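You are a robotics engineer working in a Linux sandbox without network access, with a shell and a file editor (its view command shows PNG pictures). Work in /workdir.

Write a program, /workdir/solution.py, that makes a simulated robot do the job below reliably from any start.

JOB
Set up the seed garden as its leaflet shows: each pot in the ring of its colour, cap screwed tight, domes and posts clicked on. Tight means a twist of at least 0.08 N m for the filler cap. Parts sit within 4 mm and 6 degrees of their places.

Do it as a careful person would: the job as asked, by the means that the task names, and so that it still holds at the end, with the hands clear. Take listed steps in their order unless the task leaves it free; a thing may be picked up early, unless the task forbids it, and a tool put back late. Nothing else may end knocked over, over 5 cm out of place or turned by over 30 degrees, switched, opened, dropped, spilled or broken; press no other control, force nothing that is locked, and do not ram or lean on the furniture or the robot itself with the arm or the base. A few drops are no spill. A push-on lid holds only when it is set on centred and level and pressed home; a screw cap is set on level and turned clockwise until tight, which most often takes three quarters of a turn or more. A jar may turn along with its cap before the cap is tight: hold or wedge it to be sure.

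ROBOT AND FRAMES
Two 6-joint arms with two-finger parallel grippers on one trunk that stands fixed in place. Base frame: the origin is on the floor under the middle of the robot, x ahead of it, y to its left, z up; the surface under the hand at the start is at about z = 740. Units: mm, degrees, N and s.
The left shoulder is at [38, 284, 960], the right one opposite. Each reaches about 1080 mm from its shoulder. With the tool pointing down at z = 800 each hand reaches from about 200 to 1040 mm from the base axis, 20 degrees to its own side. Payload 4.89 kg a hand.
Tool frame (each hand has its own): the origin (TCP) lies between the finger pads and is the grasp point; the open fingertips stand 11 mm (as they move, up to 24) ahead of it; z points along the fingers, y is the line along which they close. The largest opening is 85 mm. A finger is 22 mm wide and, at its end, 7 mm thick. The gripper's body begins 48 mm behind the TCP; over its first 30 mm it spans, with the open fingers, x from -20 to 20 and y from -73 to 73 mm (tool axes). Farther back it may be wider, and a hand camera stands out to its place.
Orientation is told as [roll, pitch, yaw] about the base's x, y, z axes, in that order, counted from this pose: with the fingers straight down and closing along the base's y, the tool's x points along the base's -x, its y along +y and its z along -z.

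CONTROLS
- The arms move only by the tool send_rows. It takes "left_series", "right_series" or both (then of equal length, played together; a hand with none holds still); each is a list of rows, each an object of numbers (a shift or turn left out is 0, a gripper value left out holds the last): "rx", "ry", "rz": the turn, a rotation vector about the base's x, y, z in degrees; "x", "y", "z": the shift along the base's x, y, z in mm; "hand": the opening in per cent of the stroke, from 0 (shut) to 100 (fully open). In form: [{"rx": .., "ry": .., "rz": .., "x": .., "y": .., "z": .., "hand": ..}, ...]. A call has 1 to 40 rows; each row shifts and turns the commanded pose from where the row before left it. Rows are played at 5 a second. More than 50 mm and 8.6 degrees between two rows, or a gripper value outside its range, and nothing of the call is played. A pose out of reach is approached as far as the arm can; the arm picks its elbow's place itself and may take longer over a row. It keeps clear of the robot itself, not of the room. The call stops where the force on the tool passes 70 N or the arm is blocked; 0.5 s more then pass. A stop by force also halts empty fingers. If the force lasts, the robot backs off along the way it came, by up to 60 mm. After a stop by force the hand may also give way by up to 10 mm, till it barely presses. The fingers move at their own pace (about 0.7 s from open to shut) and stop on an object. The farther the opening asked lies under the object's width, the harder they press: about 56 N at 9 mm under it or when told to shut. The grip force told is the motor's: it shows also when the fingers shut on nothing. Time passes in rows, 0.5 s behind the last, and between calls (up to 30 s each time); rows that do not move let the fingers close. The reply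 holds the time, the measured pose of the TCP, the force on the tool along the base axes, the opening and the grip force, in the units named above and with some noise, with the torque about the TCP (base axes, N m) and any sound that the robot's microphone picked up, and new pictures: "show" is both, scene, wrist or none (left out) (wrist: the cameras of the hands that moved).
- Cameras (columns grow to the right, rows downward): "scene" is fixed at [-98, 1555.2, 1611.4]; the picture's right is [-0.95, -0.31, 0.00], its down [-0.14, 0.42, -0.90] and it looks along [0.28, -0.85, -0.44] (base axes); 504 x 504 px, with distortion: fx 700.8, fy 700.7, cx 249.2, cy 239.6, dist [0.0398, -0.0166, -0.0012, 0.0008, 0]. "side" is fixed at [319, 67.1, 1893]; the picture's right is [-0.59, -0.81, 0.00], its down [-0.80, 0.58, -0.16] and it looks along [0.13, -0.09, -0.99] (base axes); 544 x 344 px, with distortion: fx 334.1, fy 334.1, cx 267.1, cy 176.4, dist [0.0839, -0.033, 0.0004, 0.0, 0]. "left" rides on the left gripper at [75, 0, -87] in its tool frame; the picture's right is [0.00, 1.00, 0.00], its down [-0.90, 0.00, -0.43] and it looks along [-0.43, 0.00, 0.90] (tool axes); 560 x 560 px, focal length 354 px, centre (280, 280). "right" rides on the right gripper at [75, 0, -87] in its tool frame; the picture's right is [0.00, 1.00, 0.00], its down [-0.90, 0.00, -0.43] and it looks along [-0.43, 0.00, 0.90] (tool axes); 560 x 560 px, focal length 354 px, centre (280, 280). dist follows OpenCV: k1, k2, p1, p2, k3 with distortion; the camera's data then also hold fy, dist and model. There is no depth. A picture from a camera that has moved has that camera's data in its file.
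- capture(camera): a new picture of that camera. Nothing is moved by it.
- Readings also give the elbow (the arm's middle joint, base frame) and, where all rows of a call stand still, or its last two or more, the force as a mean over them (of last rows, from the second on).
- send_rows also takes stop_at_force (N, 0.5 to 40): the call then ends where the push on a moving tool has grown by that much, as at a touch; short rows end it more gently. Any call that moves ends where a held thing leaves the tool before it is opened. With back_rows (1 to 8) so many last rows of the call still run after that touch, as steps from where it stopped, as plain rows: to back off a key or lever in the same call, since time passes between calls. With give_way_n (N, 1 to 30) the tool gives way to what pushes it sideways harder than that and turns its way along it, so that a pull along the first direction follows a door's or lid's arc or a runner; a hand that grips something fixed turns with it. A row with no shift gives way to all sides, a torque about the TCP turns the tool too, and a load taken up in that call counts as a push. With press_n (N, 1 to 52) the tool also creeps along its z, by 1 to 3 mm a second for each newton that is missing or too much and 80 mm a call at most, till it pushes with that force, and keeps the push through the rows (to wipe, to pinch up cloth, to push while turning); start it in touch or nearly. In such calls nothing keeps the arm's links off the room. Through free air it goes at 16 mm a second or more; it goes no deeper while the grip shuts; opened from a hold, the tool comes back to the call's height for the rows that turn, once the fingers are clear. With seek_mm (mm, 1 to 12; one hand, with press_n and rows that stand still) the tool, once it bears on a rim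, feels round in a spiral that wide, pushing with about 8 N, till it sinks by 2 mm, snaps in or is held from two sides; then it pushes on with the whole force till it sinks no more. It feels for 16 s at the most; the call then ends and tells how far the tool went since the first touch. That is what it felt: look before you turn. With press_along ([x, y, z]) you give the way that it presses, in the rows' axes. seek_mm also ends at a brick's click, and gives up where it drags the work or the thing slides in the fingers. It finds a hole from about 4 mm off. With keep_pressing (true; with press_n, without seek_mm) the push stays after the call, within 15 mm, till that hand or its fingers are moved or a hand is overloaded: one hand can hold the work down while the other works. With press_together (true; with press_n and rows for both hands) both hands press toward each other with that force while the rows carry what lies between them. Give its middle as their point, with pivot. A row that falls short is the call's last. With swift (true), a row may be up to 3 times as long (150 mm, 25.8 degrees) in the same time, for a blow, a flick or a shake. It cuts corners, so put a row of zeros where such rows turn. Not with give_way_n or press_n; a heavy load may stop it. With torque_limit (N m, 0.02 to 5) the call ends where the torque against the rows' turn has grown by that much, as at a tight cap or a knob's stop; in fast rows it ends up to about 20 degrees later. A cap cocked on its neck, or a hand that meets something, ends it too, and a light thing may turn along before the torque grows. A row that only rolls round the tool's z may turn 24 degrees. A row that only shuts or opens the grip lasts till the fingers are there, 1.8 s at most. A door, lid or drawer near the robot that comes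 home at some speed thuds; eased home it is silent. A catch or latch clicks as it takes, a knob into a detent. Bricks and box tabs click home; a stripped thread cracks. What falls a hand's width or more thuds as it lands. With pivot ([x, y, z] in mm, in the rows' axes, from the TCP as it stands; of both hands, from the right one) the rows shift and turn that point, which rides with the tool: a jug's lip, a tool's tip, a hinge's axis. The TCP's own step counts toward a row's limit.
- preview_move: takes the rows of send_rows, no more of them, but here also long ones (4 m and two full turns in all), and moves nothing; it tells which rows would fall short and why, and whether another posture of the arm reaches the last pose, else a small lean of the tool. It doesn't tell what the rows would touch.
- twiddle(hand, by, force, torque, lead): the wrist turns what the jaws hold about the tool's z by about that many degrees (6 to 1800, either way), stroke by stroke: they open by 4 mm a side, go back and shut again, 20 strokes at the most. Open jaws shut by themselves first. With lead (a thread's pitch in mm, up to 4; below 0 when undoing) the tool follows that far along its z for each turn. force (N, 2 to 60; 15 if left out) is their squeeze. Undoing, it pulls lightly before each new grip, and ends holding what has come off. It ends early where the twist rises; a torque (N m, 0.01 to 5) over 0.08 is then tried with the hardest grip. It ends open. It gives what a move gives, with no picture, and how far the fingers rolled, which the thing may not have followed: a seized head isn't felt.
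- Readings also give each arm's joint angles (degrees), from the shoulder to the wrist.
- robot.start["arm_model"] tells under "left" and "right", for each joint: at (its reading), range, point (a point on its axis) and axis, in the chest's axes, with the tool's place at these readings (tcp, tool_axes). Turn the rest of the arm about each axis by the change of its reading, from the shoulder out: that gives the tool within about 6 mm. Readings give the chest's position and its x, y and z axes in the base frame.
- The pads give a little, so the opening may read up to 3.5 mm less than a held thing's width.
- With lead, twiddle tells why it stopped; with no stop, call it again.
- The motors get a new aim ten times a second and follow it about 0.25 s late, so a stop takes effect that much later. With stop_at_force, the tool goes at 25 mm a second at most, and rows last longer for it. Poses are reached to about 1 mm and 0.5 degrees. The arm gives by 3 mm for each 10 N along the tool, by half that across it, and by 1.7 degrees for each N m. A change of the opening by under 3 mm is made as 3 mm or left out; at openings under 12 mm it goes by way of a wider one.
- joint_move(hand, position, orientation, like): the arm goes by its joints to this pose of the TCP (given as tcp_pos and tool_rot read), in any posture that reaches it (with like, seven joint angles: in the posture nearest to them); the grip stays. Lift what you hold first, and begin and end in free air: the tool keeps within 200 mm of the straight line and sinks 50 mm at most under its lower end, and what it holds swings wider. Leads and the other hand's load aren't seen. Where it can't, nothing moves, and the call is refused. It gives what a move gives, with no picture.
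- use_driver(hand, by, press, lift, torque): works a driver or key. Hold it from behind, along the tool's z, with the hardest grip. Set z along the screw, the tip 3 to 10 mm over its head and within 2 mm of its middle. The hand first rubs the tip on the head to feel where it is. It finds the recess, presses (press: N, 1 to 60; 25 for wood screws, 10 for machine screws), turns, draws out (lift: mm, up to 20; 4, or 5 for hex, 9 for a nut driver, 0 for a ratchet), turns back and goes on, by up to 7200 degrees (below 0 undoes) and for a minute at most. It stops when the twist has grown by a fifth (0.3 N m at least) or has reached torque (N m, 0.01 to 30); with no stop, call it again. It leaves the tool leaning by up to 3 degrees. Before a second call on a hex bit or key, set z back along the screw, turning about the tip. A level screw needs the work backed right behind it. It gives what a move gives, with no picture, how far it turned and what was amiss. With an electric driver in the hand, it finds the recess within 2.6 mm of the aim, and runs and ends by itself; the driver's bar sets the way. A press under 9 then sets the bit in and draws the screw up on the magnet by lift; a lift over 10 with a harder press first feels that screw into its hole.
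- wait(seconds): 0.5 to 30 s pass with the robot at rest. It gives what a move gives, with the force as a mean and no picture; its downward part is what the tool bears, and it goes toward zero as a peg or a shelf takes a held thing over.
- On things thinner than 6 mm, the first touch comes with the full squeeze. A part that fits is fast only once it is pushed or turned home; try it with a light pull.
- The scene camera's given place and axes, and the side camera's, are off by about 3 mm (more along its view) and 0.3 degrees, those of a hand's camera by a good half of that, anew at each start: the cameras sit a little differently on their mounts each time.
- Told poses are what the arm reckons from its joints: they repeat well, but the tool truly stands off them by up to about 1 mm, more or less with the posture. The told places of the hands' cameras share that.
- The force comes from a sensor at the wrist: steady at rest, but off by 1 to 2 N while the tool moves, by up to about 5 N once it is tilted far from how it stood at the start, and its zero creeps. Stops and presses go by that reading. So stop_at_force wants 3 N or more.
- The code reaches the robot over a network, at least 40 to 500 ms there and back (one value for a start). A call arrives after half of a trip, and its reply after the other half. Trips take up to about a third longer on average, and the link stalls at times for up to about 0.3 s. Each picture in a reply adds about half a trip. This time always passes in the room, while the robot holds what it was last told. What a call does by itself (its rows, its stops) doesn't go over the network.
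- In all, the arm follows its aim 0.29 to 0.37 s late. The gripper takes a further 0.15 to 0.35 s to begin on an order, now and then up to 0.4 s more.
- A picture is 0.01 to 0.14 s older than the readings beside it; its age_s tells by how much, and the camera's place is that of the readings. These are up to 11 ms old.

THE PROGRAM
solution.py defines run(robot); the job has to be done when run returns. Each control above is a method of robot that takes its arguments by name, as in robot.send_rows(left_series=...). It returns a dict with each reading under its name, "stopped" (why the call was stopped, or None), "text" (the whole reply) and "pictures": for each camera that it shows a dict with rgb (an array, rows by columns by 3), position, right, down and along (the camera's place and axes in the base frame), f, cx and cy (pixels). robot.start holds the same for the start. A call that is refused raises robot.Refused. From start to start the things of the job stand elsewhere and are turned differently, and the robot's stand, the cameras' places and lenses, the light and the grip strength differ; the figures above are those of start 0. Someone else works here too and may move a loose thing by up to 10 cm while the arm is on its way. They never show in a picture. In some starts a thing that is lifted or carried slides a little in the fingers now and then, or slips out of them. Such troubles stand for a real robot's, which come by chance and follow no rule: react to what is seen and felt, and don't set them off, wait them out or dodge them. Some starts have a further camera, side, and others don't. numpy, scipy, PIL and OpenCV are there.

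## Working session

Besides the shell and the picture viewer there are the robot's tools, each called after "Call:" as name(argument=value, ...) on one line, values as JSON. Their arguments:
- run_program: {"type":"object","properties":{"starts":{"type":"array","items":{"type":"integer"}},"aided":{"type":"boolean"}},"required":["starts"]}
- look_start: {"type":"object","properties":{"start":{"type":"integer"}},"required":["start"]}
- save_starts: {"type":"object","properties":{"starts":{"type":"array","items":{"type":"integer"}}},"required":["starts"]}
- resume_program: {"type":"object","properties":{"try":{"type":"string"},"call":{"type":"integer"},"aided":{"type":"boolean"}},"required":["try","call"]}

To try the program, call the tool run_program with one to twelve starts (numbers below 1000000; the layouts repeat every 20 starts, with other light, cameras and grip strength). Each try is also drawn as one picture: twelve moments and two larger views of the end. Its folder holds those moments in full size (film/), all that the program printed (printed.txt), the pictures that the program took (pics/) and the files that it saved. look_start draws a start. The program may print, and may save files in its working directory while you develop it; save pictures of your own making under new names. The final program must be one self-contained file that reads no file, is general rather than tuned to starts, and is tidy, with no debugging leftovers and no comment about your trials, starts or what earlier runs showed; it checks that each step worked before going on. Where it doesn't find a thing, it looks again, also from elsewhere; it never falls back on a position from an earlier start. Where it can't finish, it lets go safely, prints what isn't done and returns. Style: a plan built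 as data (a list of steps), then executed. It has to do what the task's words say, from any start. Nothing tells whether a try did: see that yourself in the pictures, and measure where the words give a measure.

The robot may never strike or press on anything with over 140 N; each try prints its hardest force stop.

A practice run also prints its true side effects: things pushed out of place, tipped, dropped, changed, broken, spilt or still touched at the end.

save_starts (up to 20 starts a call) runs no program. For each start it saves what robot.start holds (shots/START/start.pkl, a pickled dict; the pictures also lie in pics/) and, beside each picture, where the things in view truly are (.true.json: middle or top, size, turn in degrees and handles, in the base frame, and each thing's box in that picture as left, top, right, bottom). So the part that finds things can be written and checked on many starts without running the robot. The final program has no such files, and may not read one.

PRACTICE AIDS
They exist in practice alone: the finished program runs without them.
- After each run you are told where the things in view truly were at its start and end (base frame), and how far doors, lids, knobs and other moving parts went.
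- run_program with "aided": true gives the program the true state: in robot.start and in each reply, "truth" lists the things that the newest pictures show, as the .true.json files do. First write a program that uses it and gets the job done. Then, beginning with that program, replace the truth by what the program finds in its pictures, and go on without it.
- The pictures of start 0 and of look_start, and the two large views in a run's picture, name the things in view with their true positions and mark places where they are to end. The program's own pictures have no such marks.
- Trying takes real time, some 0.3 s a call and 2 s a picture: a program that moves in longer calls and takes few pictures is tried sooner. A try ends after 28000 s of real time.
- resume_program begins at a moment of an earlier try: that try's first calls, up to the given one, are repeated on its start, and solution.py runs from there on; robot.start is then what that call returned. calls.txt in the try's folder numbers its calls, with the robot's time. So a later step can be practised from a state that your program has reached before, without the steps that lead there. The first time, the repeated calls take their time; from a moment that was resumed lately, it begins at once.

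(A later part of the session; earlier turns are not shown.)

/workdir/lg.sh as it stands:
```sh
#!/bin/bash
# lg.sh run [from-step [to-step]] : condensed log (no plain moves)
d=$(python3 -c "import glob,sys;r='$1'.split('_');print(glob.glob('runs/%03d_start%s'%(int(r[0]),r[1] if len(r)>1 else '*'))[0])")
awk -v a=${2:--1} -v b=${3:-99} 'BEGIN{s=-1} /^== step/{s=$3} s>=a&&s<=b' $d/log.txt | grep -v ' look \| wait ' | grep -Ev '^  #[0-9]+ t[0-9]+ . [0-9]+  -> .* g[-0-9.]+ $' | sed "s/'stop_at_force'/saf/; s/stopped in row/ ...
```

```bash
cd /workdir && for s in 717 718; do echo "=== $s"; W=165 ./lg.sh 60_$s 2 2 | grep -v "keep_pressing\|saf: 6\|^  #[0-9]* t[0-9]* l 3 \[" ; done; grep -h "sits lamp bar \[[0-9]*, " runs/0{2,3,5}*/log.txt | cut -c1-130 | sed 's/^ *sits lamp bar//' | tail -40
```

```text
=== 717
== step 2 cap -> deck  (call 82, real 200s)
  #84 t151 l 14 [54.0] -> [330.1 250.7 948.2] [0.0 0.0 0.2] F[-0.2 -0.2 0.2] T[0.130 0.020 -0.020] w54.5 g0.1 
     follow cap [85] 0.95 [329.5 252.0 750.7] h0.0 l0.0 d[-1.2 2.4 0.0]  TRUE[1 -0 -0] tilt0
     follow cap [85, 88] 0.46 [329.5 252.0 750.7] h0.0 l0.0 d[-0.0 -0.0 0.0]  TRUE[10 64 -0] tilt0
     follow cap [85, 88] 0.46 [329.6 252.0 750.0] h0.0 l0.0 d[0.2 0.0 -0.7]  TRUE[9 64 0] tilt0
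  #90 t164 l 11 [85.3] -> [362.0 251.3 1062.5] [0.2 4.9 0.0] F[-0.5 -0.0 0.8] T[0.030 -0.020 -0.030] w85.2 g0.2 
  #93 t168 l 14 [85.3] -> [330.9 185.2 1055.9] [-0.1 -15.0 89.9] F[-0.2 0.2 0.3] T[-0.050 0.030 -0.020] w85.2 g0.1 
  #96 t174 l 26 [85.3] -> [328.7 320.0 1058.3] [0.2 -14.9 -89.8] F[-0.3 -0.2 0.2] T[0.090 -0.070 0.030] w85.2 g0.1 
     locate cap [91, 94, 97] 7s 0.90 [339 316 758] l0 az0 TRUE[0 -0 -0] tilt0; 0.78 [339 316 758] l177 az-56
  MISHAP the cap has been moved
== step 2 cap -> deck  (call 97, real 234s)
  #99 t186 l 14 [54.0] -> [338.3 316.0 949.1] [-0.2 0.1 0.0] F[-0.2 0.0 0.6] T[0.000 -0.070 0.000] w54.5 g0.0 
     follow cap [100] 0.93 [338.2 316.0 750.7] h0.0 l0.0 d[-0.3 -0.4 0.0]  TRUE[1 0 -0] tilt0
     follow cap [100, 103] 0.92 [338.1 315.9 750.7] h0.0 l0.0 d[-0.1 -0.0 0.0]  TRUE[1 0 -0] tilt0
     follow deck [109] 0.99 [488.5 18.6 818.9] h-91.6 l0.0 d[-0.4 0.1 0.0]  TRUE[0 0 -0] tilt0
     load cap [109] 0.58 [552.6 -19.9 902.4] h43.1 l0.1 d[-0.4 -0.3 0.2] in hand [-0.4 -0.1 26.2] [-0.1 -0.1 -0.0] TRUE[0 -0 -0] tilt0
     load cap [113] 0.67 [520.5 -48.1 862.0] h43.6 l0.0 d[-0.1 0.1 0.0] in hand [-0.5 -0.0 26.3] [-0.2 -0.2 -0.0] TRUE[1 0 0] tilt0
  #116 t214 l 12 {saf: 5} -> [520.3 -48.2 859.9] [-0.1 0.1 43.6] F[-0.3 -0.1 1.4] T[0.080 -0.060 0.010] w33.5 g44.8 row 9: TOUCH
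  #120 t224 l 31 {'press_n': 5, 'press_along': [0, 0, -1], 'torque_limit': 0.085} -> [520.1 -48.0 857.5] [-0.1 0.2 -80.3] F[-2.0 3.7 4.3] T[0.080 0.040 0.030] w33.5 
     follow deck [123] 0.97 [485.6 18.1 818.9] h-89.6 l0.0 d[-2.9 -0.5 0.0]  TRUE[0 -0 -0] tilt0
  #130 t250 l 40 {'press_n': 10, 'press_along': [0, 0, -1], 'torque_limit': 0.085} -> [520.3 -47.5 857.4] [-0.1 0.0 -78.1] F[-3.1 1.6 11.0] T[0.100 0.020 -0.010] w33
     follow deck [134] 0.99 [485.6 18.1 818.9] h-89.5 l0.0 d[-0.0 -0.0 0.0]  TRUE[0 -0 -0] tilt0
  #141 t278 l 40 {'press_n': 10, 'press_along': [0, 0, -1], 'torque_limit': 0.085} -> [520.4 -47.7 857.5] [0.0 -0.1 -77.8] F[-3.4 2.4 11.4] T[0.060 0.050 0.010] w33.
     follow deck [145] 0.92 [485.8 18.1 818.9] h-89.5 l0.0 d[0.2 0.0 0.0]  TRUE[0 -0 -0] tilt0
  #152 t302 l 40 {'press_n': 10, 'press_along': [0, 0, -1], 'torque_limit': 0.085} -> [520.3 -47.9 857.8] [0.0 0.2 4.6] F[-0.2 -0.2 1.4] T[0.020 -0.020 -0.090] w33.5
  #173 t327 l 7 {'press_n': 3, 'press_along': [0, 0, -1]} -> [520.7 -48.1 857.8] [0.0 -0.1 -2.5] F[-1.3 0.4 4.5] T[0.050 -0.030 0.100] w33.5 g44.2 
== again deck
     follow deck [179] 0.90 [486.4 17.5 818.9] h-89.6 l0.0 d[1.6 -1.1 0.0]  TRUE[1 0 -0] tilt0
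     sits deck [179, 176] 0.97 [486.1 17.5 818.7] h-89.6 l0.2 d[-0.3 -0.0 -0.3]  TRUE[1 1 -0] tilt0
     sits deck [179] 0.89 [486.4 17.5 818.9] h-89.6 l0.0 d[-0.0 0.0 0.0]  TRUE[1 0 -0] tilt0
     sits deck [183, 180] 0.98 [486.2 17.5 818.3] h-89.6 l0.7 d[-0.2 -0.0 -0.6]  TRUE[1 0 0] tilt0
     sits deck [183] 0.90 [486.2 17.5 818.9] h-89.6 l0.0 d[-0.2 0.0 0.0]  TRUE[1 0 -0] tilt0
     follow deck [187] 0.99 [486.1 17.5 818.9] h-89.6 l0.0 d[-0.1 -0.1 0.0]  TRUE[1 1 -0] tilt0
     sits cap [187, 184] 0.83 [520.6 -48.4 830.5] h-89.6 l0.0 d[-0.0 -0.1 -0.3]  TRUE[0 0 -1] tilt0
     sits cap [187] 0.68 [520.5 -48.4 830.7] h-89.6 l0.0 d[-0.1 -0.2 0.0]  TRUE[1 0 -1] tilt0
=== 718
== step 2 cap -> deck  (call 82, real 201s)
  #84 t150 l 14 [54.0] -> [360.2 367.1 948.8] [0.0 -0.1 0.1] F[-0.3 0.3 -0.6] T[0.020 -0.050 0.000] w54.1 g0.1 
     follow cap [85] 0.92 [360.2 364.8 751.1] h0.0 l0.0 d[0.0 -2.8 0.0]  TRUE[-0 -1 -1] tilt0
     follow cap [85, 88] 0.93 [360.2 364.6 751.1] h0.0 l0.0 d[0.0 -0.3 0.0]  TRUE[-0 -1 -1] tilt0
     follow deck [94] 0.91 [527.0 138.6 819.3] h-90.0 l0.0 d[-0.1 -0.3 0.0]  TRUE[-0 -1 -1] tilt0
     load cap [94] 0.64 [589.8 102.9 905.7] h44.8 l0.2 d[-0.0 0.2 0.0] in hand [-0.2 -0.3 24.9] [0.2 0.2 -0.0] TRUE[-1 0 -0] tilt0
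     load cap [98] 0.70 [560.9 73.1 862.0] h45.3 l0.2 d[-0.0 0.4 0.2] in hand [-0.3 0.1 25.0] [0.1 0.2 -0.0] TRUE[0 -0 -1] tilt0
  #101 t176 l 12 {saf: 5} -> [560.9 72.6 859.6] [0.1 -0.1 44.8] F[0.1 0.1 1.0] T[-0.040 -0.020 0.000] w34.0 g53.6 row 8: TOUCH
  #105 t188 l 31 {'press_n': 5, 'press_along': [0, 0, -1], 'torque_limit': 0.085} -> [559.2 69.9 852.6] [-0.2 -0.2 -65.8] F[-0.7 1.1 0.2] T[-0.060 0.040 -0.050] w32.
  #134 t222 l 7 {'press_n': 3, 'press_along': [0, 0, -1]} -> [559.1 69.6 852.5] [0.0 -0.1 -75.8] F[-1.3 -2.6 3.6] T[0.060 0.030 0.080] w32.9 g48.9 
     follow deck [137] 0.82 [529.6 141.5 819.3] h-94.1 l0.0 d[2.6 2.9 0.0]  TRUE[0 0 -1] tilt0
  #145 t248 l 40 {'press_n': 10, 'press_along': [0, 0, -1], 'torque_limit': 0.085} -> [558.9 73.1 858.2] [-0.2 0.1 -78.0] F[-1.5 0.6 8.8] T[0.070 0.050 0.030] w33.6 
     follow deck [149] 0.83 [529.6 141.6 819.3] h-94.1 l0.0 d[0.0 0.0 0.0]  TRUE[0 -1 -1] tilt0
  #156 t275 l 40 {'press_n': 10, 'press_along': [0, 0, -1], 'torque_limit': 0.085} -> [559.0 73.0 857.9] [0.0 -0.3 -77.6] F[-2.5 -1.9 8.3] T[0.070 0.080 0.030] w33.6
     follow deck [160] 0.82 [529.8 141.5 819.3] h-94.1 l0.0 d[0.2 -0.0 0.0]  TRUE[0 -1 -1] tilt0
  #168 t299 l 40 {'press_n': 10, 'press_along': [0, 0, -1], 'torque_limit': 0.085} -> [558.8 73.1 858.8] [0.0 0.1 10.1] F[0.1 -0.2 0.9] T[0.060 0.060 -0.060] w34.0 g
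  #189 t324 l 7 {'press_n': 3, 'press_along': [0, 0, -1]} -> [559.1 73.0 858.7] [0.0 -0.1 2.8] F[-1.0 0.5 4.2] T[0.050 0.000 0.100] w34.0 g53.1 
== again deck
     follow deck [195] 0.89 [530.2 141.8 819.3] h-94.0 l0.0 d[1.2 1.1 0.0]  TRUE[-0 -1 -1] tilt0
     sits deck [195, 192] 0.80 [530.0 141.7 819.4] h-94.0 l0.1 d[-0.2 -0.2 0.1]  TRUE[0 -1 -1] tilt0
     sits deck [195] 0.89 [530.2 141.8 819.3] h-94.0 l0.0 d[0.0 0.0 0.0]  TRUE[-0 -1 -1] tilt0
     sits deck [199, 196] 0.89 [530.2 141.9 819.0] h-94.0 l0.5 d[-0.0 0.0 -0.2]  TRUE[-0 -1 -1] tilt0
     sits deck [199] 0.88 [530.2 141.9 819.3] h-94.1 l0.0 d[-0.0 0.1 0.0]  TRUE[-0 -1 -1] tilt0
     follow deck [203] 0.94 [529.4 141.6 819.3] h-93.9 l0.0 d[-0.8 -0.3 0.0]  TRUE[1 -1 -1] tilt0
     sits cap [203, 200] 0.85 [559.7 73.4 830.0] h-93.9 l0.0 d[0.8 0.0 -1.1]  TRUE[-1 -0 -1] tilt0
     sits cap [203] 0.89 [558.8 73.1 831.1] h-93.9 l0.0 d[-0.0 -0.3 0.0]  TRUE[0 -0 -2] tilt0
 [479, 477] 0.89 [501.5 139.0 920.3] h94.8 l0.0 d[0.7 -0.3 -0.0]  TRUE[2 1 -0] tilt0
 [474, 472] 0.90 [492.7 41.1 920.1] h91.0 l0.0 d[-0.1 -0.5 0.1]  TRUE[0 2 -0] tilt0
 [487, 485] 0.93 [459.6 57.8 919.9] h92.3 l0.0 d[0.5 -0.4 -0.7]  TRUE[1 -1 0] tilt0
 [481, 479] 0.78 [487.6 46.3 920.7] h90.5 l0.0 d[0.7 -0.0 -0.2]  TRUE[0 1 -1] tilt0
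 [496, 494] 0.85 [481.5 54.5 920.7] h87.3 l0.0 d[-0.3 -0.3 0.4]  TRUE[1 1 -1] tilt0
 [498, 496] 0.84 [515.1 141.8 919.8] h89.9 l0.0 d[0.2 -0.0 -0.0]  TRUE[-0 0 0] tilt0
 [567, 564] 0.90 [701.8 70.6 920.2] h89.4 l0.0 d[0.3 0.5 0.5]  TRUE[-1 -1 -0] tilt0
 [523, 520] 0.78 [496.7 0.7 918.9] h91.3 l0.0 d[0.4 -0.2 -0.5]  TRUE[-1 0 1] tilt0
 [569, 566] 0.91 [496.5 42.5 919.2] h94.8 l0.0 d[0.1 0.3 -0.4]  TRUE[0 -0 1] tilt0
 [577, 574] 0.74 [515.4 30.0 920.9] h88.8 l0.8 d[-0.2 0.9 1.0]  TRUE[-0 -0 -1] tilt0
 [593, 590] 0.96 [470.9 92.0 920.1] h91.2 l0.4 d[0.5 -0.6 -0.2]  TRUE[0 -0 -0] tilt0
 [599, 596] 0.92 [484.5 78.6 921.4] h90.1 l0.5 d[0.1 0.1 1.0]  TRUE[-0 0 -1] tilt0
 [604, 601] 0.95 [491.9 40.9 920.7] h93.9 l0.5 d[0.5 0.3 0.0]  TRUE[0 0 -1] tilt0
 [645, 642] 0.83 [454.9 49.9 918.6] h86.9 l0.8 d[0.3 -0.6 -0.9]  TRUE[0 0 1] tilt0
 [630, 627] 0.93 [470.1 19.5 918.8] h88.3 l0.4 d[0.3 -0.3 -0.6]  TRUE[-1 1 1] tilt0
 [635, 632] 0.70 [507.2 137.9 919.9] h90.3 l0.5 d[-0.5 0.8 0.2]  TRUE[-0 0 0] tilt0
 [649, 646] 0.91 [460.3 127.3 920.8] h88.5 l0.3 d[0.7 0.4 0.7]  TRUE[1 -0 -1] tilt0
 [567, 564] 0.91 [504.3 91.7 920.3] h89.5 l0.9 d[-0.3 -0.3 -0.3] 
 [613, 610] 0.88 [465.5 53.2 920.1] h88.3 l0.5 d[0.3 0.3 0.1] 
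 [610, 607] 0.93 [468.2 27.2 920.5] h90.0 l0.8 d[0.6 -0.6 -0.6] 
 [676, 673] 0.94 [509.9 138.0 920.5] h96.5 l0.3 d[-0.0 -0.3 0.2] 
 [563, 560] 0.89 [482.8 82.3 921.3] h87.1 l1.3 d[-0.5 0.3 1.1] 
 [584, 581] 0.90 [463.5 58.2 921.1] h91.1 l1.0 d[-0.1 -0.0 0.7] 
 [577, 574] 0.92 [488.9 46.8 920.6] h90.2 l0.9 d[1.0 0.3 -0.0] 
 [567, 564] 0.93 [480.2 53.4 920.1] h88.7 l0.3 d[0.5 -0.4 0.3] 
 [571, 568] 0.90 [514.6 144.4 920.9] h89.3 l0.8 d[-0.3 0.4 1.0] 
 [561, 558] 0.87 [469.1 91.2 921.9] h90.6 l1.4 d[-0.0 -0.3 2.1] 
 [837, 834] 0.94 [470.3 94.6 920.6] h90.0 l0.4 d[0.2 0.0 0.4]  TRUE[-0 0 -1] tilt0
 [885, 882] 0.94 [495.2 42.3 919.1] h90.4 l1.0 d[0.8 -0.6 -0.8]  TRUE[-0 1 1] tilt0
 [461, 458] 0.92 [706.7 68.8 921.2] h88.3 l1.9 d[0.2 -0.5 2.4]  TRUE[-1 -0 -1] tilt0
 [488, 485] 0.96 [706.9 68.7 920.7] h88.4 l1.3 d[0.4 -0.4 1.9]  TRUE[0 -1 -1] tilt0
 [903, 900] 0.95 [470.1 91.4 920.7] h91.0 l0.7 d[-0.2 -0.5 0.3]  TRUE[-0 -0 -1] tilt0
 [867, 864] 0.90 [706.9 69.4 921.7] h88.1 l1.2 d[0.3 0.3 2.4]  TRUE[-1 -1 -2] tilt0
 [1006, 1003] 0.84 [445.7 48.1 920.3] h92.6 l0.9 d[0.8 0.5 0.0]  TRUE[0 -0 -0] tilt0
 [837, 834] 0.90 [710.7 66.2 922.0] h91.5 l0.8 d[1.0 0.7 1.1] 
 [585, 582] 0.93 [497.3 1.6 920.5] h90.7 l0.5 d[0.2 -0.4 0.0] 
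 [604, 601] 0.88 [492.6 40.7 919.9] h94.1 l0.5 d[0.1 -0.3 -0.1] 
 [599, 596] 0.89 [501.5 143.4 920.3] h92.4 l0.6 d[-0.1 0.5 1.0] 
```

```bash
cd /workdir && ls && wc -l src/*.py && cat src/p3_bench.py
```

```text
build.py
caps.py
cases.pkl
cs.py
dev.py
domes.py
ed.py
ends.py
ev.py
falls.py
final_040.py
final_051.py
fl.py
found.pkl
fv.py
fz.py
grid.py
hd.py
hd2.py
lg.sh
m0.py
m1.py
m2.py
m3.py
m4.py
pf.py
pics
probe.py
prof.py
rec.sh
rescore.py
runs
shots
show.py
side.py
solution.py
src
src_025
src_029
src_032
src_035
src_036
src_037
src_039
src_040
src_051
start0
stats.py
t.png
t1.png
t1.py
t10.py
t11.py
t12.py
t13.py
t2.png
t2.py
t3.png
t3.py
t4.py
t5.py
t6.py
t7.py
t8.py
t9.py
tl.out
tl.py
tools_list.py
up.py
v
wb.py
wb2.py
wb3.py
wb4.py
x_drop.py
x_fall.py
x_lost.py
x_side.py
x_slip.py
x_slip2.py
  148 src/hooks.py
  735 src/p1_vision.py
  164 src/p2_arm.py
  478 src/p3_bench.py
  260 src/p4_job.py
 1785 total


# ---------------------------------------------------------------------------- the kit

@dataclass
class Grip:
    width: float    # between the pads
    point: tuple    # the TCP in the part's frame, with the hand coming from above
    roll: int = 0   # a quarter turn has the pads on the part's two ends


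def across(*places):
    """Grips across a round part, each given by its width and its height."""
    return [Grip(width, (0, 0, z)) for width, z in places]


def by_ends(shape):
    return [Grip(shape.height, (0, 0, shape.height / 2 + PADS), roll) for roll in (90, -90)]


@dataclass(eq=False)
class Kind:
    """How parts of one shape are told and held."""
    shape: Shape
    sure: float                 # the least score at which a find is believed
    grips: list = ()            # the first is for setting it in, the others for getting it into the open
    squeeze: float = 12         # how far under a grip's width the jaws are driven
    twins: tuple = tuple(range(0, 360, 15))   # the turns that leave the part as it was
    peek: tuple = (190, 0, 0)   # to see past it: the camera's distance, its further yaw, and how far it looks aside
    held: Shape = None          # how it looks in the fingers and in its seat, where that differs
    seated: Shape = None
    racked: bool = False
    soft: bool = False


KIT = {
    "tank": Kind(TANK, 0.56, twins=(0,)),
    "deck": Kind(DECK, 0.65, [Grip(12, (*HANDLE, 37))], twins=(0,), peek=(300, 90, 60)),
    "lamp bar": Kind(BAR, 0.8, [Grip(40, (x, 0, 24.5)) for x in (-34, 130, -130, 160, -160)],
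                     twins=(0, 180), peek=(190, 0, 65)),
    "float": Kind(FLOAT, 0.55, across((10, 72), (10, 50), (26, 21)) + by_ends(FLOAT)),
    "cap": Kind(CAP, 0.6, across((34, 26)) + by_ends(CAP)),
    **{f"post {number}": Kind(POST, 0.52, across((15, 110), (15, 85), (15, 55))) for number in (1, 2)},
    **{f"sponge {number}": Kind(SPONGE, 0.66, across((24.8, 73), (22.5, 50), (20, 30)) + by_ends(SPONGE), 4.5,
                                held=HELD_SPONGE, racked=True, soft=True) for number in (1, 2, 3, 4)},
    **{f"dome {number}": Kind(DOME, 0.66, across((41.2, 26.5)) + by_ends(DOME), 4.5) for number in (1, 2, 3, 4)},
    **{f"{colour} pot": Kind(POTS[colour], 0.5, across((41.4, 66.5), (33, 36)) + by_ends(SEATED_POT), 5,
                             held=BARE_POTS[colour], seated=SEATED_POT, racked=True) for colour in RING_COLOURS}}


class Part(Thing):
    def __init__(self, name, kind, pose, fitted=False):
        super().__init__(kind.shape, pose)
        self.name, self.kind = name, kind
        self.fitted = fitted    # it belongs to the garden and goes where that goes
        self.lost = False       # it has left the fingers and not been seen since
        self.home = pose        # where it stood at first
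        self.seat = None        # where it belongs, as last measured
        self.width = None       # of the grip by which it was last taken
        self.awkward = False    # that hold is good only for getting it into the open
        self.missed = []        # the holds that have come to nothing since it tumbled


# ---------------------------------------------------------------------------- the workbench

MAT_HEIGHT = 750
MOST_TILT = 62    # of the hand, as it takes or puts down a part
LEANS = (0, 12, 24, 36, 48, 60, 90, 102, 78, 114, 130, 180, 155)   # of the hand to the part


def holds(part, grip, lean, lift=0):
    """The hand's poses for that grip and lean, raised by lift or till they clear what the part rests on."""
    hand = np.concatenate([solid.points() for solid in gripper(grip.width)])
    for twin, angle in product(part.kind.twins, {lean, -lean}):
        hold = swung(turn(z=twin) @ shift(*grip.point) @ DOWN, angle, grip.roll)
        hold = above(hold, 0 if part.shape.round else 0.14 * lean)
        tool = part.pose @ hold
        rise = max(part.points[:, 2].min() + 1.5 - carry(tool, hand)[:, 2].min(), lift)
        lets_it_stand = tilt_of(hold @ DOWN) > MOST_TILT or carry(hold, hand)[:, 2].min() > -7
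        if tilt_of(tool @ DOWN) < MOST_TILT and lets_it_stand and (not rise or rise < 12 and abs(tool[2, 1]) < 0.2):
            yield above(tool, rise)


class Bench:
    """The two arms, and what is known of the things on the table."""

    def __init__(self, robot):
        self.robot = robot
        self.arms = {side: Arm(robot, side) for side in ("left", "right")}
        self.working = None
        self.parts, self.racks, self.level = {}, [], MAT_HEIGHT

    def others(self, *parts):
        return [part for part in self.parts.values() if part not in parts] + self.racks

    @property
    def garden(self):
        """The part by which the place of all that is built together is best seen."""
        return self.parts["deck" if self.parts["deck"].fitted else "tank"]

    # ---- getting about

    def arm_for(self, place):
        border = self.parts["tank"].pose[1, 3] - 110 if self.parts else -200
        return self.arms["left" if place[1] > border else "right"]

    def take_arm(self, place):
        """The arm on the side of that place, with the other one out of its way."""
        arm = self.arm_for(place)
        if arm is not self.working:
            self.park(self.arms["right" if arm.side == "left" else "left"])
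            self.working = arm
        return arm

    def park(self, arm):
        self.travel(arm, moved_to(pointing(0), [400, 520 * arm.outward, self.level + 330]))

    def safe_height(self, arm, start, goal):
        """The TCP's height at which hand and load pass over all that stands near the way."""
        way = np.linspace(origin(start), origin(goal), 20)[:, :2]
        hang, reach = 25, 130
        if arm.load:
            offsets = np.concatenate([carry(pose @ arm.in_hand, arm.load.shape.points) - origin(pose)
                                      for pose in (start, goal)])
            hang, reach = max(hang, -offsets[:, 2].min()), max(reach, 40 + np.hypot(*offsets[:, :2].T).max())
        tops = [other.points[:, 2].max() for other in self.others(arm.load)
                if np.hypot(*(way - origin(other.pose)[:2]).T).min() < reach + other.shape.radius]
        if len(self.parts) < len(KIT):
            tops.append(self.level + POST.height)
        return max(tops + [self.level + 60]) + hang + 18

    def travel(self, arm, goal, **options):
        """Up, across and down."""
        start = arm.aim
        height = max(self.safe_height(arm, start, goal), min(start[2, 3], goal[2, 3]))
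        clear = at_height(goal, max(goal[2, 3], self.safe_height(arm, goal, goal)))
        arm.move(*[at_height(pose, height) for pose in (start, clear) if pose[2, 3] < height - 1], clear, **options)
        if clear[2, 3] > goal[2, 3]:
            arm.sink(goal)

    def look_at(self, arm, target, distance, yaw=0.0, pitch=0.0, aside=0.0, opening=None):
        """A picture of the target: from farther off if things are in the way, at a slant if it is out of reach."""
        for lean in sorted(range(-40, 41, 5), key=abs):
            poses = (arm.viewpoint(target, farther, yaw, pitch, aside, lean) for farther in count(distance, 5))
            pose = next(pose for pose in poses if pose[2, 3] >= self.safe_height(arm, pose, pose))
            if arm.reaches(above(pose, 15)):
                self.travel(arm, pose, opening=opening)
                break
        return arm.look()

    def room(self, tool, opening, part):
        """The gap, as far as it matters, between the hand at that pose and all but the part."""
        points = [carry(self.parts["tank"].pose, LEAFLET), *(other.points for other in self.others(part))]
        local = carry(inverse(tool), np.concatenate(points))
        local = local[(np.hypot(*local[:, :2].T) < 125) & (local[:, 2] < fingertips(opening) - 1)]
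        return min(solid.gap(local).min(initial=14) for solid in gripper(opening))

    def roomiest(self, arm, tools, opening, part, yaw, least=-np.inf):
        """The pose with most room among those that the arm reaches, the nearer to yaw the better; or None."""
        rooms, yaws = np.array([self.room(tool, opening, part) for tool in tools]), np.array([*map(yaw_of, tools)])
        for index in np.argsort(0.01 * abs(yaws - yaw) + 100 * (abs(yaws) > YAW_LIMIT) - rooms):
            if rooms[index] >= least and arm.reaches(above(tools[index], 70), above(tools[index], -8)):
                return tools[index]
        return None

    # ---- finding

    def survey(self):
        """Finds the tank, and round about it the rest of the kit."""
        self.parts, self.racks = {}, []
        for x, y, pitch in [(520, 100, 8), (700, 100, -5), (520, -150, 8), (520, 350, 8), (350, 100, 8)]:
            target = np.array([x, y, self.level])
            if not self.parts:
                self.collect(["tank"], self.look_at(self.take_arm(target), target, 460, 0, pitch), target, 250)
        if not self.parts:
            raise Mishap("the tank is nowhere to be seen")
        tank = self.parts["tank"]
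        self.level = tank.pose[2, 3]
        for x, y in [(-55, 270), (-55, 0), (-55, -300), (-160, 300), (20, 330), (-55, 450), (-55, 150),
                     (-190, 0), (-55, -150), (-160, -300), (20, -300), (-55, -450)]:
            missing = [name for name in KIT if name not in self.parts]
            if missing:
                target = origin(tank.pose) + [x, y, 0]
                self.collect(missing, self.look_at(self.take_arm(target), target, 410, 0, 8), target, 170)
        if len(self.parts) < len(KIT):
            raise Mishap("nowhere to be seen: " + ", ".join(name for name in KIT if name not in self.parts))
        for number, peg in enumerate(PEGS, 1):
            name = f"lug {number}"
            self.parts[name] = Part(name, Kind(LUG, 0.4), tank.pose @ shift(*peg), fitted=True)
        for part in self.parts.values():
            if part.kind.racked:
                self.racks.append(Thing(RACK, moved_to(tank.pose, origin(part.pose))))

    def collect(self, names, view, centre, half):
        """Notes which of these parts the picture shows."""
        finds = {}
        for name in names:
            kind = KIT[name]
            if kind.shape.name not in finds:
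                finds[kind.shape.name] = self.candidates(kind, view, centre, half, self.others())
            if finds[kind.shape.name]:
                self.parts[name] = Part(name, kind, finds[kind.shape.name].pop(0).pose, fitted=name == "tank")

    def candidates(self, kind, view, centre, half, others, askew=False):
        """The believable finds of a kind that stand clear of other things, the best first."""
        turns = (0,) if kind.shape.round else np.arange(0, 360 / len(kind.twins), 5)
        finds = []
        for found in search(kind.shape, view, centre, half, others, turns):
            if askew:
                found = fit(kind.shape, found.pose, [view], (3, 3, 3, 1.5, 1.5, 2), others)
            if found.score >= kind.sure and stands_clear(kind.shape, found.pose, others + finds, 4):
                finds.append(found)
        return finds

    def calibrate(self, arm):
        """Learns how the camera sits on the hand, from the deck seen from several sides."""
        deck = self.parts["deck"]
        middle, others = carry(deck.pose, [0, -10, 10]), self.others(deck)
        views = [self.look_at(arm, middle, distance, yaw, pitch) for distance, yaw, pitch in
                 [(200, 90, 0), (320, 90, -18), (260, 0, 18), (300, -90, -20), (200, -90, 0)]]
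        before = replace(arm.rig)
        found = fit_rig(DECK, fit(DECK, deck.pose, views[-1:], LEVEL_SLACK, others, reaches=(10, 8, 6, 4)).pose,
                        views, others)
        if found.score < 0.7:
            arm.rig.mount, arm.rig.skew = before.mount, before.skew
            self.hunt(arm, deck)
            raise Mishap("the pictures of the deck don't agree")
        if any(other.calibrated for other in self.arms.values()):
            arm.rig.lift = deck.pose[2, 3] - found.pose[2, 3]
        else:
            self.level = found.pose[2, 3]
            for thing in self.others():
                thing.pose = at_height(thing.pose, self.level)
        self.settle(deck, at_height(found.pose, deck.pose[2, 3]))
        arm.aim, arm.calibrated = arm.tool, True

    def settle(self, part, pose):
        """Notes the part's pose; with the garden goes all that is fitted to it."""
        if part is self.garden:
            change = pose @ inverse(part.pose)
            for other in self.parts.values():
                if other.fitted and other is not part:
                    other.pose = change @ other.pose
        part.pose, part.lost = pose, False

    def measure(self, part, views, pose, rise=0.0):
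        """The best fit of the part within a few millimetres of that pose; it or its ends may stand higher by rise."""
        others, slack = self.others(part), (3, 3, rise, *((0, 0, 0) if part.shape.round else (rise / 2, rise / 2, 2)))
        shifts = square(4, 1)
        likeliest = shifts[rough_scores(part.shape, pose, shifts, views[0], 1).argmax()]
        return max((fit(part.shape, guess, views, slack, others)
                    for guess in (pose, shift(*likeliest) @ pose)), key=lambda found: found.score)

    def follow(self, part, views, sure, rise=0.0):
        """Measures the part at its known place; tells whether it is there."""
        found = self.measure(part, views, part.pose, rise)
        there = min(rate(part.shape, found.pose, [view], self.others(part)) for view in views) >= sure
        if there:
            self.settle(part, found.pose)
        return there

    def hunt(self, arm, part):
        """Looks for a part that isn't where it was; one that slipped may have fallen some way back."""
        back = (origin(part.home) - origin(part.pose))[:2] * part.lost
        last = origin(part.pose)[:2] + min(length(back), 70) * unit(back)
        for offset in [(0, 0), (-130, 0), (0, 170), (0, -170), (90, 0)]:
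            finder = self.find_round if part.kind.shape.round else self.find_flat
            for found in finder(arm, part, np.r_[last + offset, self.level]):
                part.shape = part.kind.shape
                self.settle(part, found.pose)
                return
        raise Mishap(f"the {part.name} is nowhere to be seen")

    def find_flat(self, arm, part, centre):
        """Yields finds of a flat part: at its old height in the garden, else on mat or table, or askew on its seat."""
        view, others = self.look_at(arm, centre, 340, 0, 5), self.others(part)
        for height in [part.pose[2, 3]] if part.fitted else (self.level, self.level - 10):
            for found in self.candidates(part.kind, view, np.r_[centre[:2], height], 160, others):
                yield replace(found, pose=at_height(found.pose, height))
        if not part.fitted and part.seat is not None:
            yield from self.candidates(part.kind, view, np.r_[centre[:2], part.seat[2, 3] + 5], 160, others, askew=True)

    def find_round(self, arm, part, centre):
        """Yields finds of a part that may have tumbled; what isn't plain from afar is looked at from near by."""
        shape, tried = part.kind.shape, []

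        def finds(target, distance, half):
            views = [self.look_at(arm, target, distance, yaw, pitch, opening=STROKE)
                     for yaw, pitch in ((0, 5), (90, -15), (-90, -15))]
            return locate(shape, views, target, half, self.level, self.others(part))

        for found in finds(centre + [0, 0, 25], 380, 140):
            middle = carry(found.pose, [0, 0, shape.height / 2])
            if found.score < 0.42 or len(tried) == 3 or any(length(middle - other) < 25 for other in tried):
                continue
            tried.append(middle)
            if found.score < 0.85 or tilt_of(found.pose) > 1 or shape.mouth:
                found = next(iter(finds(middle, 220, 24)), None)
            if found and found.score > 0.5:
                on_mat = tilt_of(found.pose) < 1 and abs(found.pose[2, 3] - self.level) < 4
                yield replace(found, pose=at_height(found.pose, self.level)) if on_mat else found

    def check_neighbours(self, arm, part, view):
        """Makes sure that the loose parts round about still stand where they were seen."""
        for other in list(self.parts.values()):
            if other is part or other.fitted or other.lost or length(origin(other.pose) - origin(part.pose)) > 170:
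                continue
            in_sight = len(visible_outline(other.shape, other.pose, view, self.others(other))[0])
            whole = len(other.shape.outline(carry(inverse(other.pose), origin(view.pose)))[0])
            if in_sight > 0.7 * whole and self.measure(other, [view], other.pose).score < 0.55 * other.kind.sure:
                self.hunt(arm, other)
                raise Mishap(f"the {other.name} has been moved")

    # ---- handling

    def fetch(self, part):
        """Takes hold of the part wherever it is; gives the arm that has it."""
        if part.lost:
            self.hunt(self.working, part)
        arm = self.take_arm(origin(part.pose))
        if not arm.calibrated:
            self.calibrate(arm)
        self.take_hold(arm, part)
        return arm

    def choose_hold(self, arm, part):
        """The plainest hold for which there is room: the hand's pose in the part's frame, and the jaws' opening."""
        grips = part.kind.grips
        for least, grip, lean, lift, play in product((3, 0), grips, LEANS, (0, 6), (20, 10)):
            if (grip, lean, lift) in part.missed or play > 10 and (lean or lift) or grip.roll and lean:
                continue
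            tool = self.roomiest(arm, list(holds(part, grip, lean, lift)), grip.width + play, part, 0, least)
            if tool is not None:
                part.width = grip.width
                part.awkward = grip is not grips[0] or part.shape.round and (part.lost or lift > 0 or lean > 24)
                part.missed += [(grip, lean, lift)] * part.lost
                return inverse(part.pose) @ tool, grip.width + play
        if part.lost or part.pose[2, 3] < self.level + 4:
            self.nudge(arm, part)
        raise Mishap(f"there was no room to take hold of the {part.name}")

    def take_hold(self, arm, part):
        """Closes the fingers on the part; one that stands upright is measured from afar and near by on the way."""
        part.lost = tumbled = tilt_of(part.pose) > 10
        (hold, opening), views = self.choose_hold(arm, part), []

        def keep_track():
            views.append(arm.look())
            if not (tumbled or any(self.follow(part, views, 0.8 * part.kind.sure, rise) for rise in (0, 3))):
                self.hunt(arm, part)
                raise Mishap(f"the {part.name} has been moved")
            return part.pose @ hold

        tool = part.pose @ hold
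        far, near = max(self.safe_height(arm, tool, tool), tool[2, 3] + 120), part.points[:, 2].max() + 42
        self.travel(arm, at_height(tool, far), opening=opening)
        tool = keep_track()
        self.check_neighbours(arm, part, views[0])
        arm.move(at_height(tool, far))
        arm.sink(at_height(tool, near))
        tool = keep_track()
        arm.sink(at_height(tool, near - 6), tool, within=7 if tumbled else 3)
        self.close_on(arm, part)

    def close_on(self, arm, part):
        kind, opening = part.kind, arm.opening
        arm.set_opening(part.width - kind.squeeze)
        if not arm.grips(part):
            arm.set_opening(opening)
            raise Mishap(f"the fingers did not close on the {part.name}")
        if kind.shape.round:
            part.pose = part.pose @ turn(z=heading(inverse(part.pose) @ arm.tool @ turn(z=90)) - 90)
        flat = (arm.opening + 0.5) / part.width if kind.soft else 1.0
        part.shape = replace(kind.held or kind.shape, flat=flat, tint=None)
        arm.load, arm.in_hand, arm.clicked = part, inverse(arm.tool) @ part.pose, False

    def open_spots(self, part):
        """Yields places on the mat that lie far from all else, within the bounds of where the kit stood."""
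        tank = self.parts["tank"].pose
        homes = carry(inverse(tank), [origin(other.home) for other in self.parts.values()])[:, :2]
        spots = np.array(list(product(*map(np.arange, homes.min(axis=0), homes.max(axis=0) + 1, (20, 20)), [0])))
        spots = carry(tank, spots[Box((-140, 140), (-60, 60), (-1, 1)).gap(spots) > 0])
        gaps, _ = KDTree(np.concatenate([other.points[:, :2] for other in self.others(part)])).query(spots[:, :2])
        merits = np.minimum(gaps, 90) - 0.03 * np.linalg.norm(spots - origin(part.pose), axis=1)
        for _ in range(8):
            best = spots[merits.argmax()]
            merits[np.linalg.norm(spots - best, axis=1) < 70] = -np.inf
            yield best

    def put_aside(self, arm, part):
        """Puts the load down in the open, as nearly upright as this hold allows, and so that a better one is free."""
        kind = part.kind
        for tilt in (0, kind.shape.resting_tilt, 180):
            attitude = min((turn(y=tilt) @ turn(z=twin) for twin in kind.twins),
                           key=lambda pose: tilt_of(pose @ inverse(arm.in_hand) @ DOWN))
            if tilt_of(attitude @ inverse(arm.in_hand) @ DOWN) < MOST_TILT:
                break
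        for spot, angle in product(self.open_spots(part), (90, -90, 180, 45, -45, 135, -135, 0)):
            points = carry(turn(z=angle) @ attitude, kind.shape.points)
            pose = shift(*spot - [*points.mean(axis=0)[:2], points[:, 2].min()]) @ turn(z=angle) @ attitude
            part.pose, now = pose, pose @ inverse(arm.in_hand)
            then = holds(part, kind.grips[0], {0: 0, 180: 130}.get(tilt, 48))
            if (arm.reaches(at_height(now, self.safe_height(arm, arm.aim, now) + 15))
                    and all(self.roomiest(taker, list(tools), kind.grips[0].width + 10, part, 0, 4) is not None
                            for taker, tools in ((arm, [now]), (self.arm_for(spot), then)))):
                self.travel(arm, above(now, 25))
                self.measure_load(arm, arm.look())
                arm.feel(above(pose @ inverse(arm.in_hand), -12), force=3)
                self.release(arm)
                part.home, part.missed = pose, []
                return
        part.pose = arm.tool @ arm.in_hand
        self.release(arm)
        raise Mishap(f"there is no open place for the {part.name}")

    def drag_home(self, arm, part):
        """Drags the load back over the mat toward where it lay at first."""
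        way = (origin(part.home) - origin(part.pose))[:2]
        arm.feel(above(arm.aim, 2), shift(*way, 2) @ arm.aim, force=12, pace=5)
        self.release(arm)

    def nudge(self, arm, part):
        """Drags a hemmed-in part a little way toward more room, under the shut fingertips."""
        crowd = KDTree(np.concatenate([other.points for other in self.others(part)]))
        way = max((carry(turn(z=angle), [40, 0, 0]) for angle in range(0, 360, 15)),
                  key=lambda way: sum(crowd.query(part.points + share * way)[0].min() for share in (0.3, 0.6, 1)))
        self.fingertips_on(arm, part)
        arm.press(4)
        arm.press(4, shift(*way) @ arm.aim)
        arm.move(above(arm.tool, 50), pace=10)
        part.pose, part.lost, part.missed = shift(*way) @ part.pose, True, []

    def fingertips_on(self, arm, part):
        """Lowers the shut fingers over the part's middle; tells whether they felt its top."""
        top = np.r_[carry(part.pose, [0, 0, part.shape.height / 2])[:2], part.points[:, 2].max() + fingertips(0)]
        tools = [moved_to(pointing(yaw), top) for yaw in [yaw_of(arm.tool), *range(-135, 136, 15)]]
        tool = self.roomiest(arm, tools, 0, part, yaw_of(arm.tool))
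        if tool is None:
            raise Mishap(f"the {part.name} is out of reach")
        self.travel(arm, above(tool, 23), opening=0, within=1.5)
        return arm.feel(above(tool, -5)) > 1

    def measure_load(self, arm, view):
        """Measures how the load sits in the fingers, where it may have slid or swung."""
        part, tool = arm.load, arm.tool
        shifts = np.array([(x, 0, z) for x in (-1, 0, 1) for z in range(-4, 25)]) @ tool[:3, :3].T
        seeds = []
        for swing in range(-24, 25, 3):
            pose = swung(tool, swing) @ arm.in_hand
            scores = rough_scores(part.shape, pose, shifts, view, 1)
            seeds.append((scores.max() + (swing == 0), shift(*shifts[scores.argmax()]) @ pose))
        slack = (0.8, 0.8, 3, 0.3, 1, 0 if part.shape.round else 0.5)
        finds = [fit(part.shape, pose, [view], slack, frame=tool @ shift(z=PADS))
                 for pose in [part.pose] + [pose for _, pose in sorted(seeds, key=lambda seed: -seed[0])[:3]]]
        found = max(finds, key=lambda thing: thing.score - 0.08 * (thing is not finds[0])
                    - min(0.03 * length(turn_between(part.pose, thing.pose)), 0.2))
        if found.score > (0.3 if found is finds[0] else 0.45):
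            arm.in_hand, part.pose = inverse(tool) @ found.pose, found.pose

    def release(self, arm):
        """Opens the fingers and lifts them clear of the part."""
        part, arm.load = arm.load, None
        part.lost = True
        arm.set_opening(part.width + 10)
        arm.move(at_height(arm.aim, part.points[:, 2].max() + 36), pace=20)

    def clear_away(self):
        """Puts what is still in the fingers down where it was taken from, and parks the arms."""
        for arm in self.arms.values():
            if arm.load:
                tool = arm.load.home @ inverse(arm.in_hand)
                if tilt_of(tool @ DOWN) > 25:
                    tool = moved_to(pointing(yaw_of(arm.aim)), origin(arm.load.home))
                tool = above(tool, self.level - carry(tool @ arm.in_hand, arm.load.shape.points)[:, 2].min())
                self.travel(arm, above(tool, 50))
                arm.feel(above(tool, -3))
                self.release(arm)
            self.park(arm)
```

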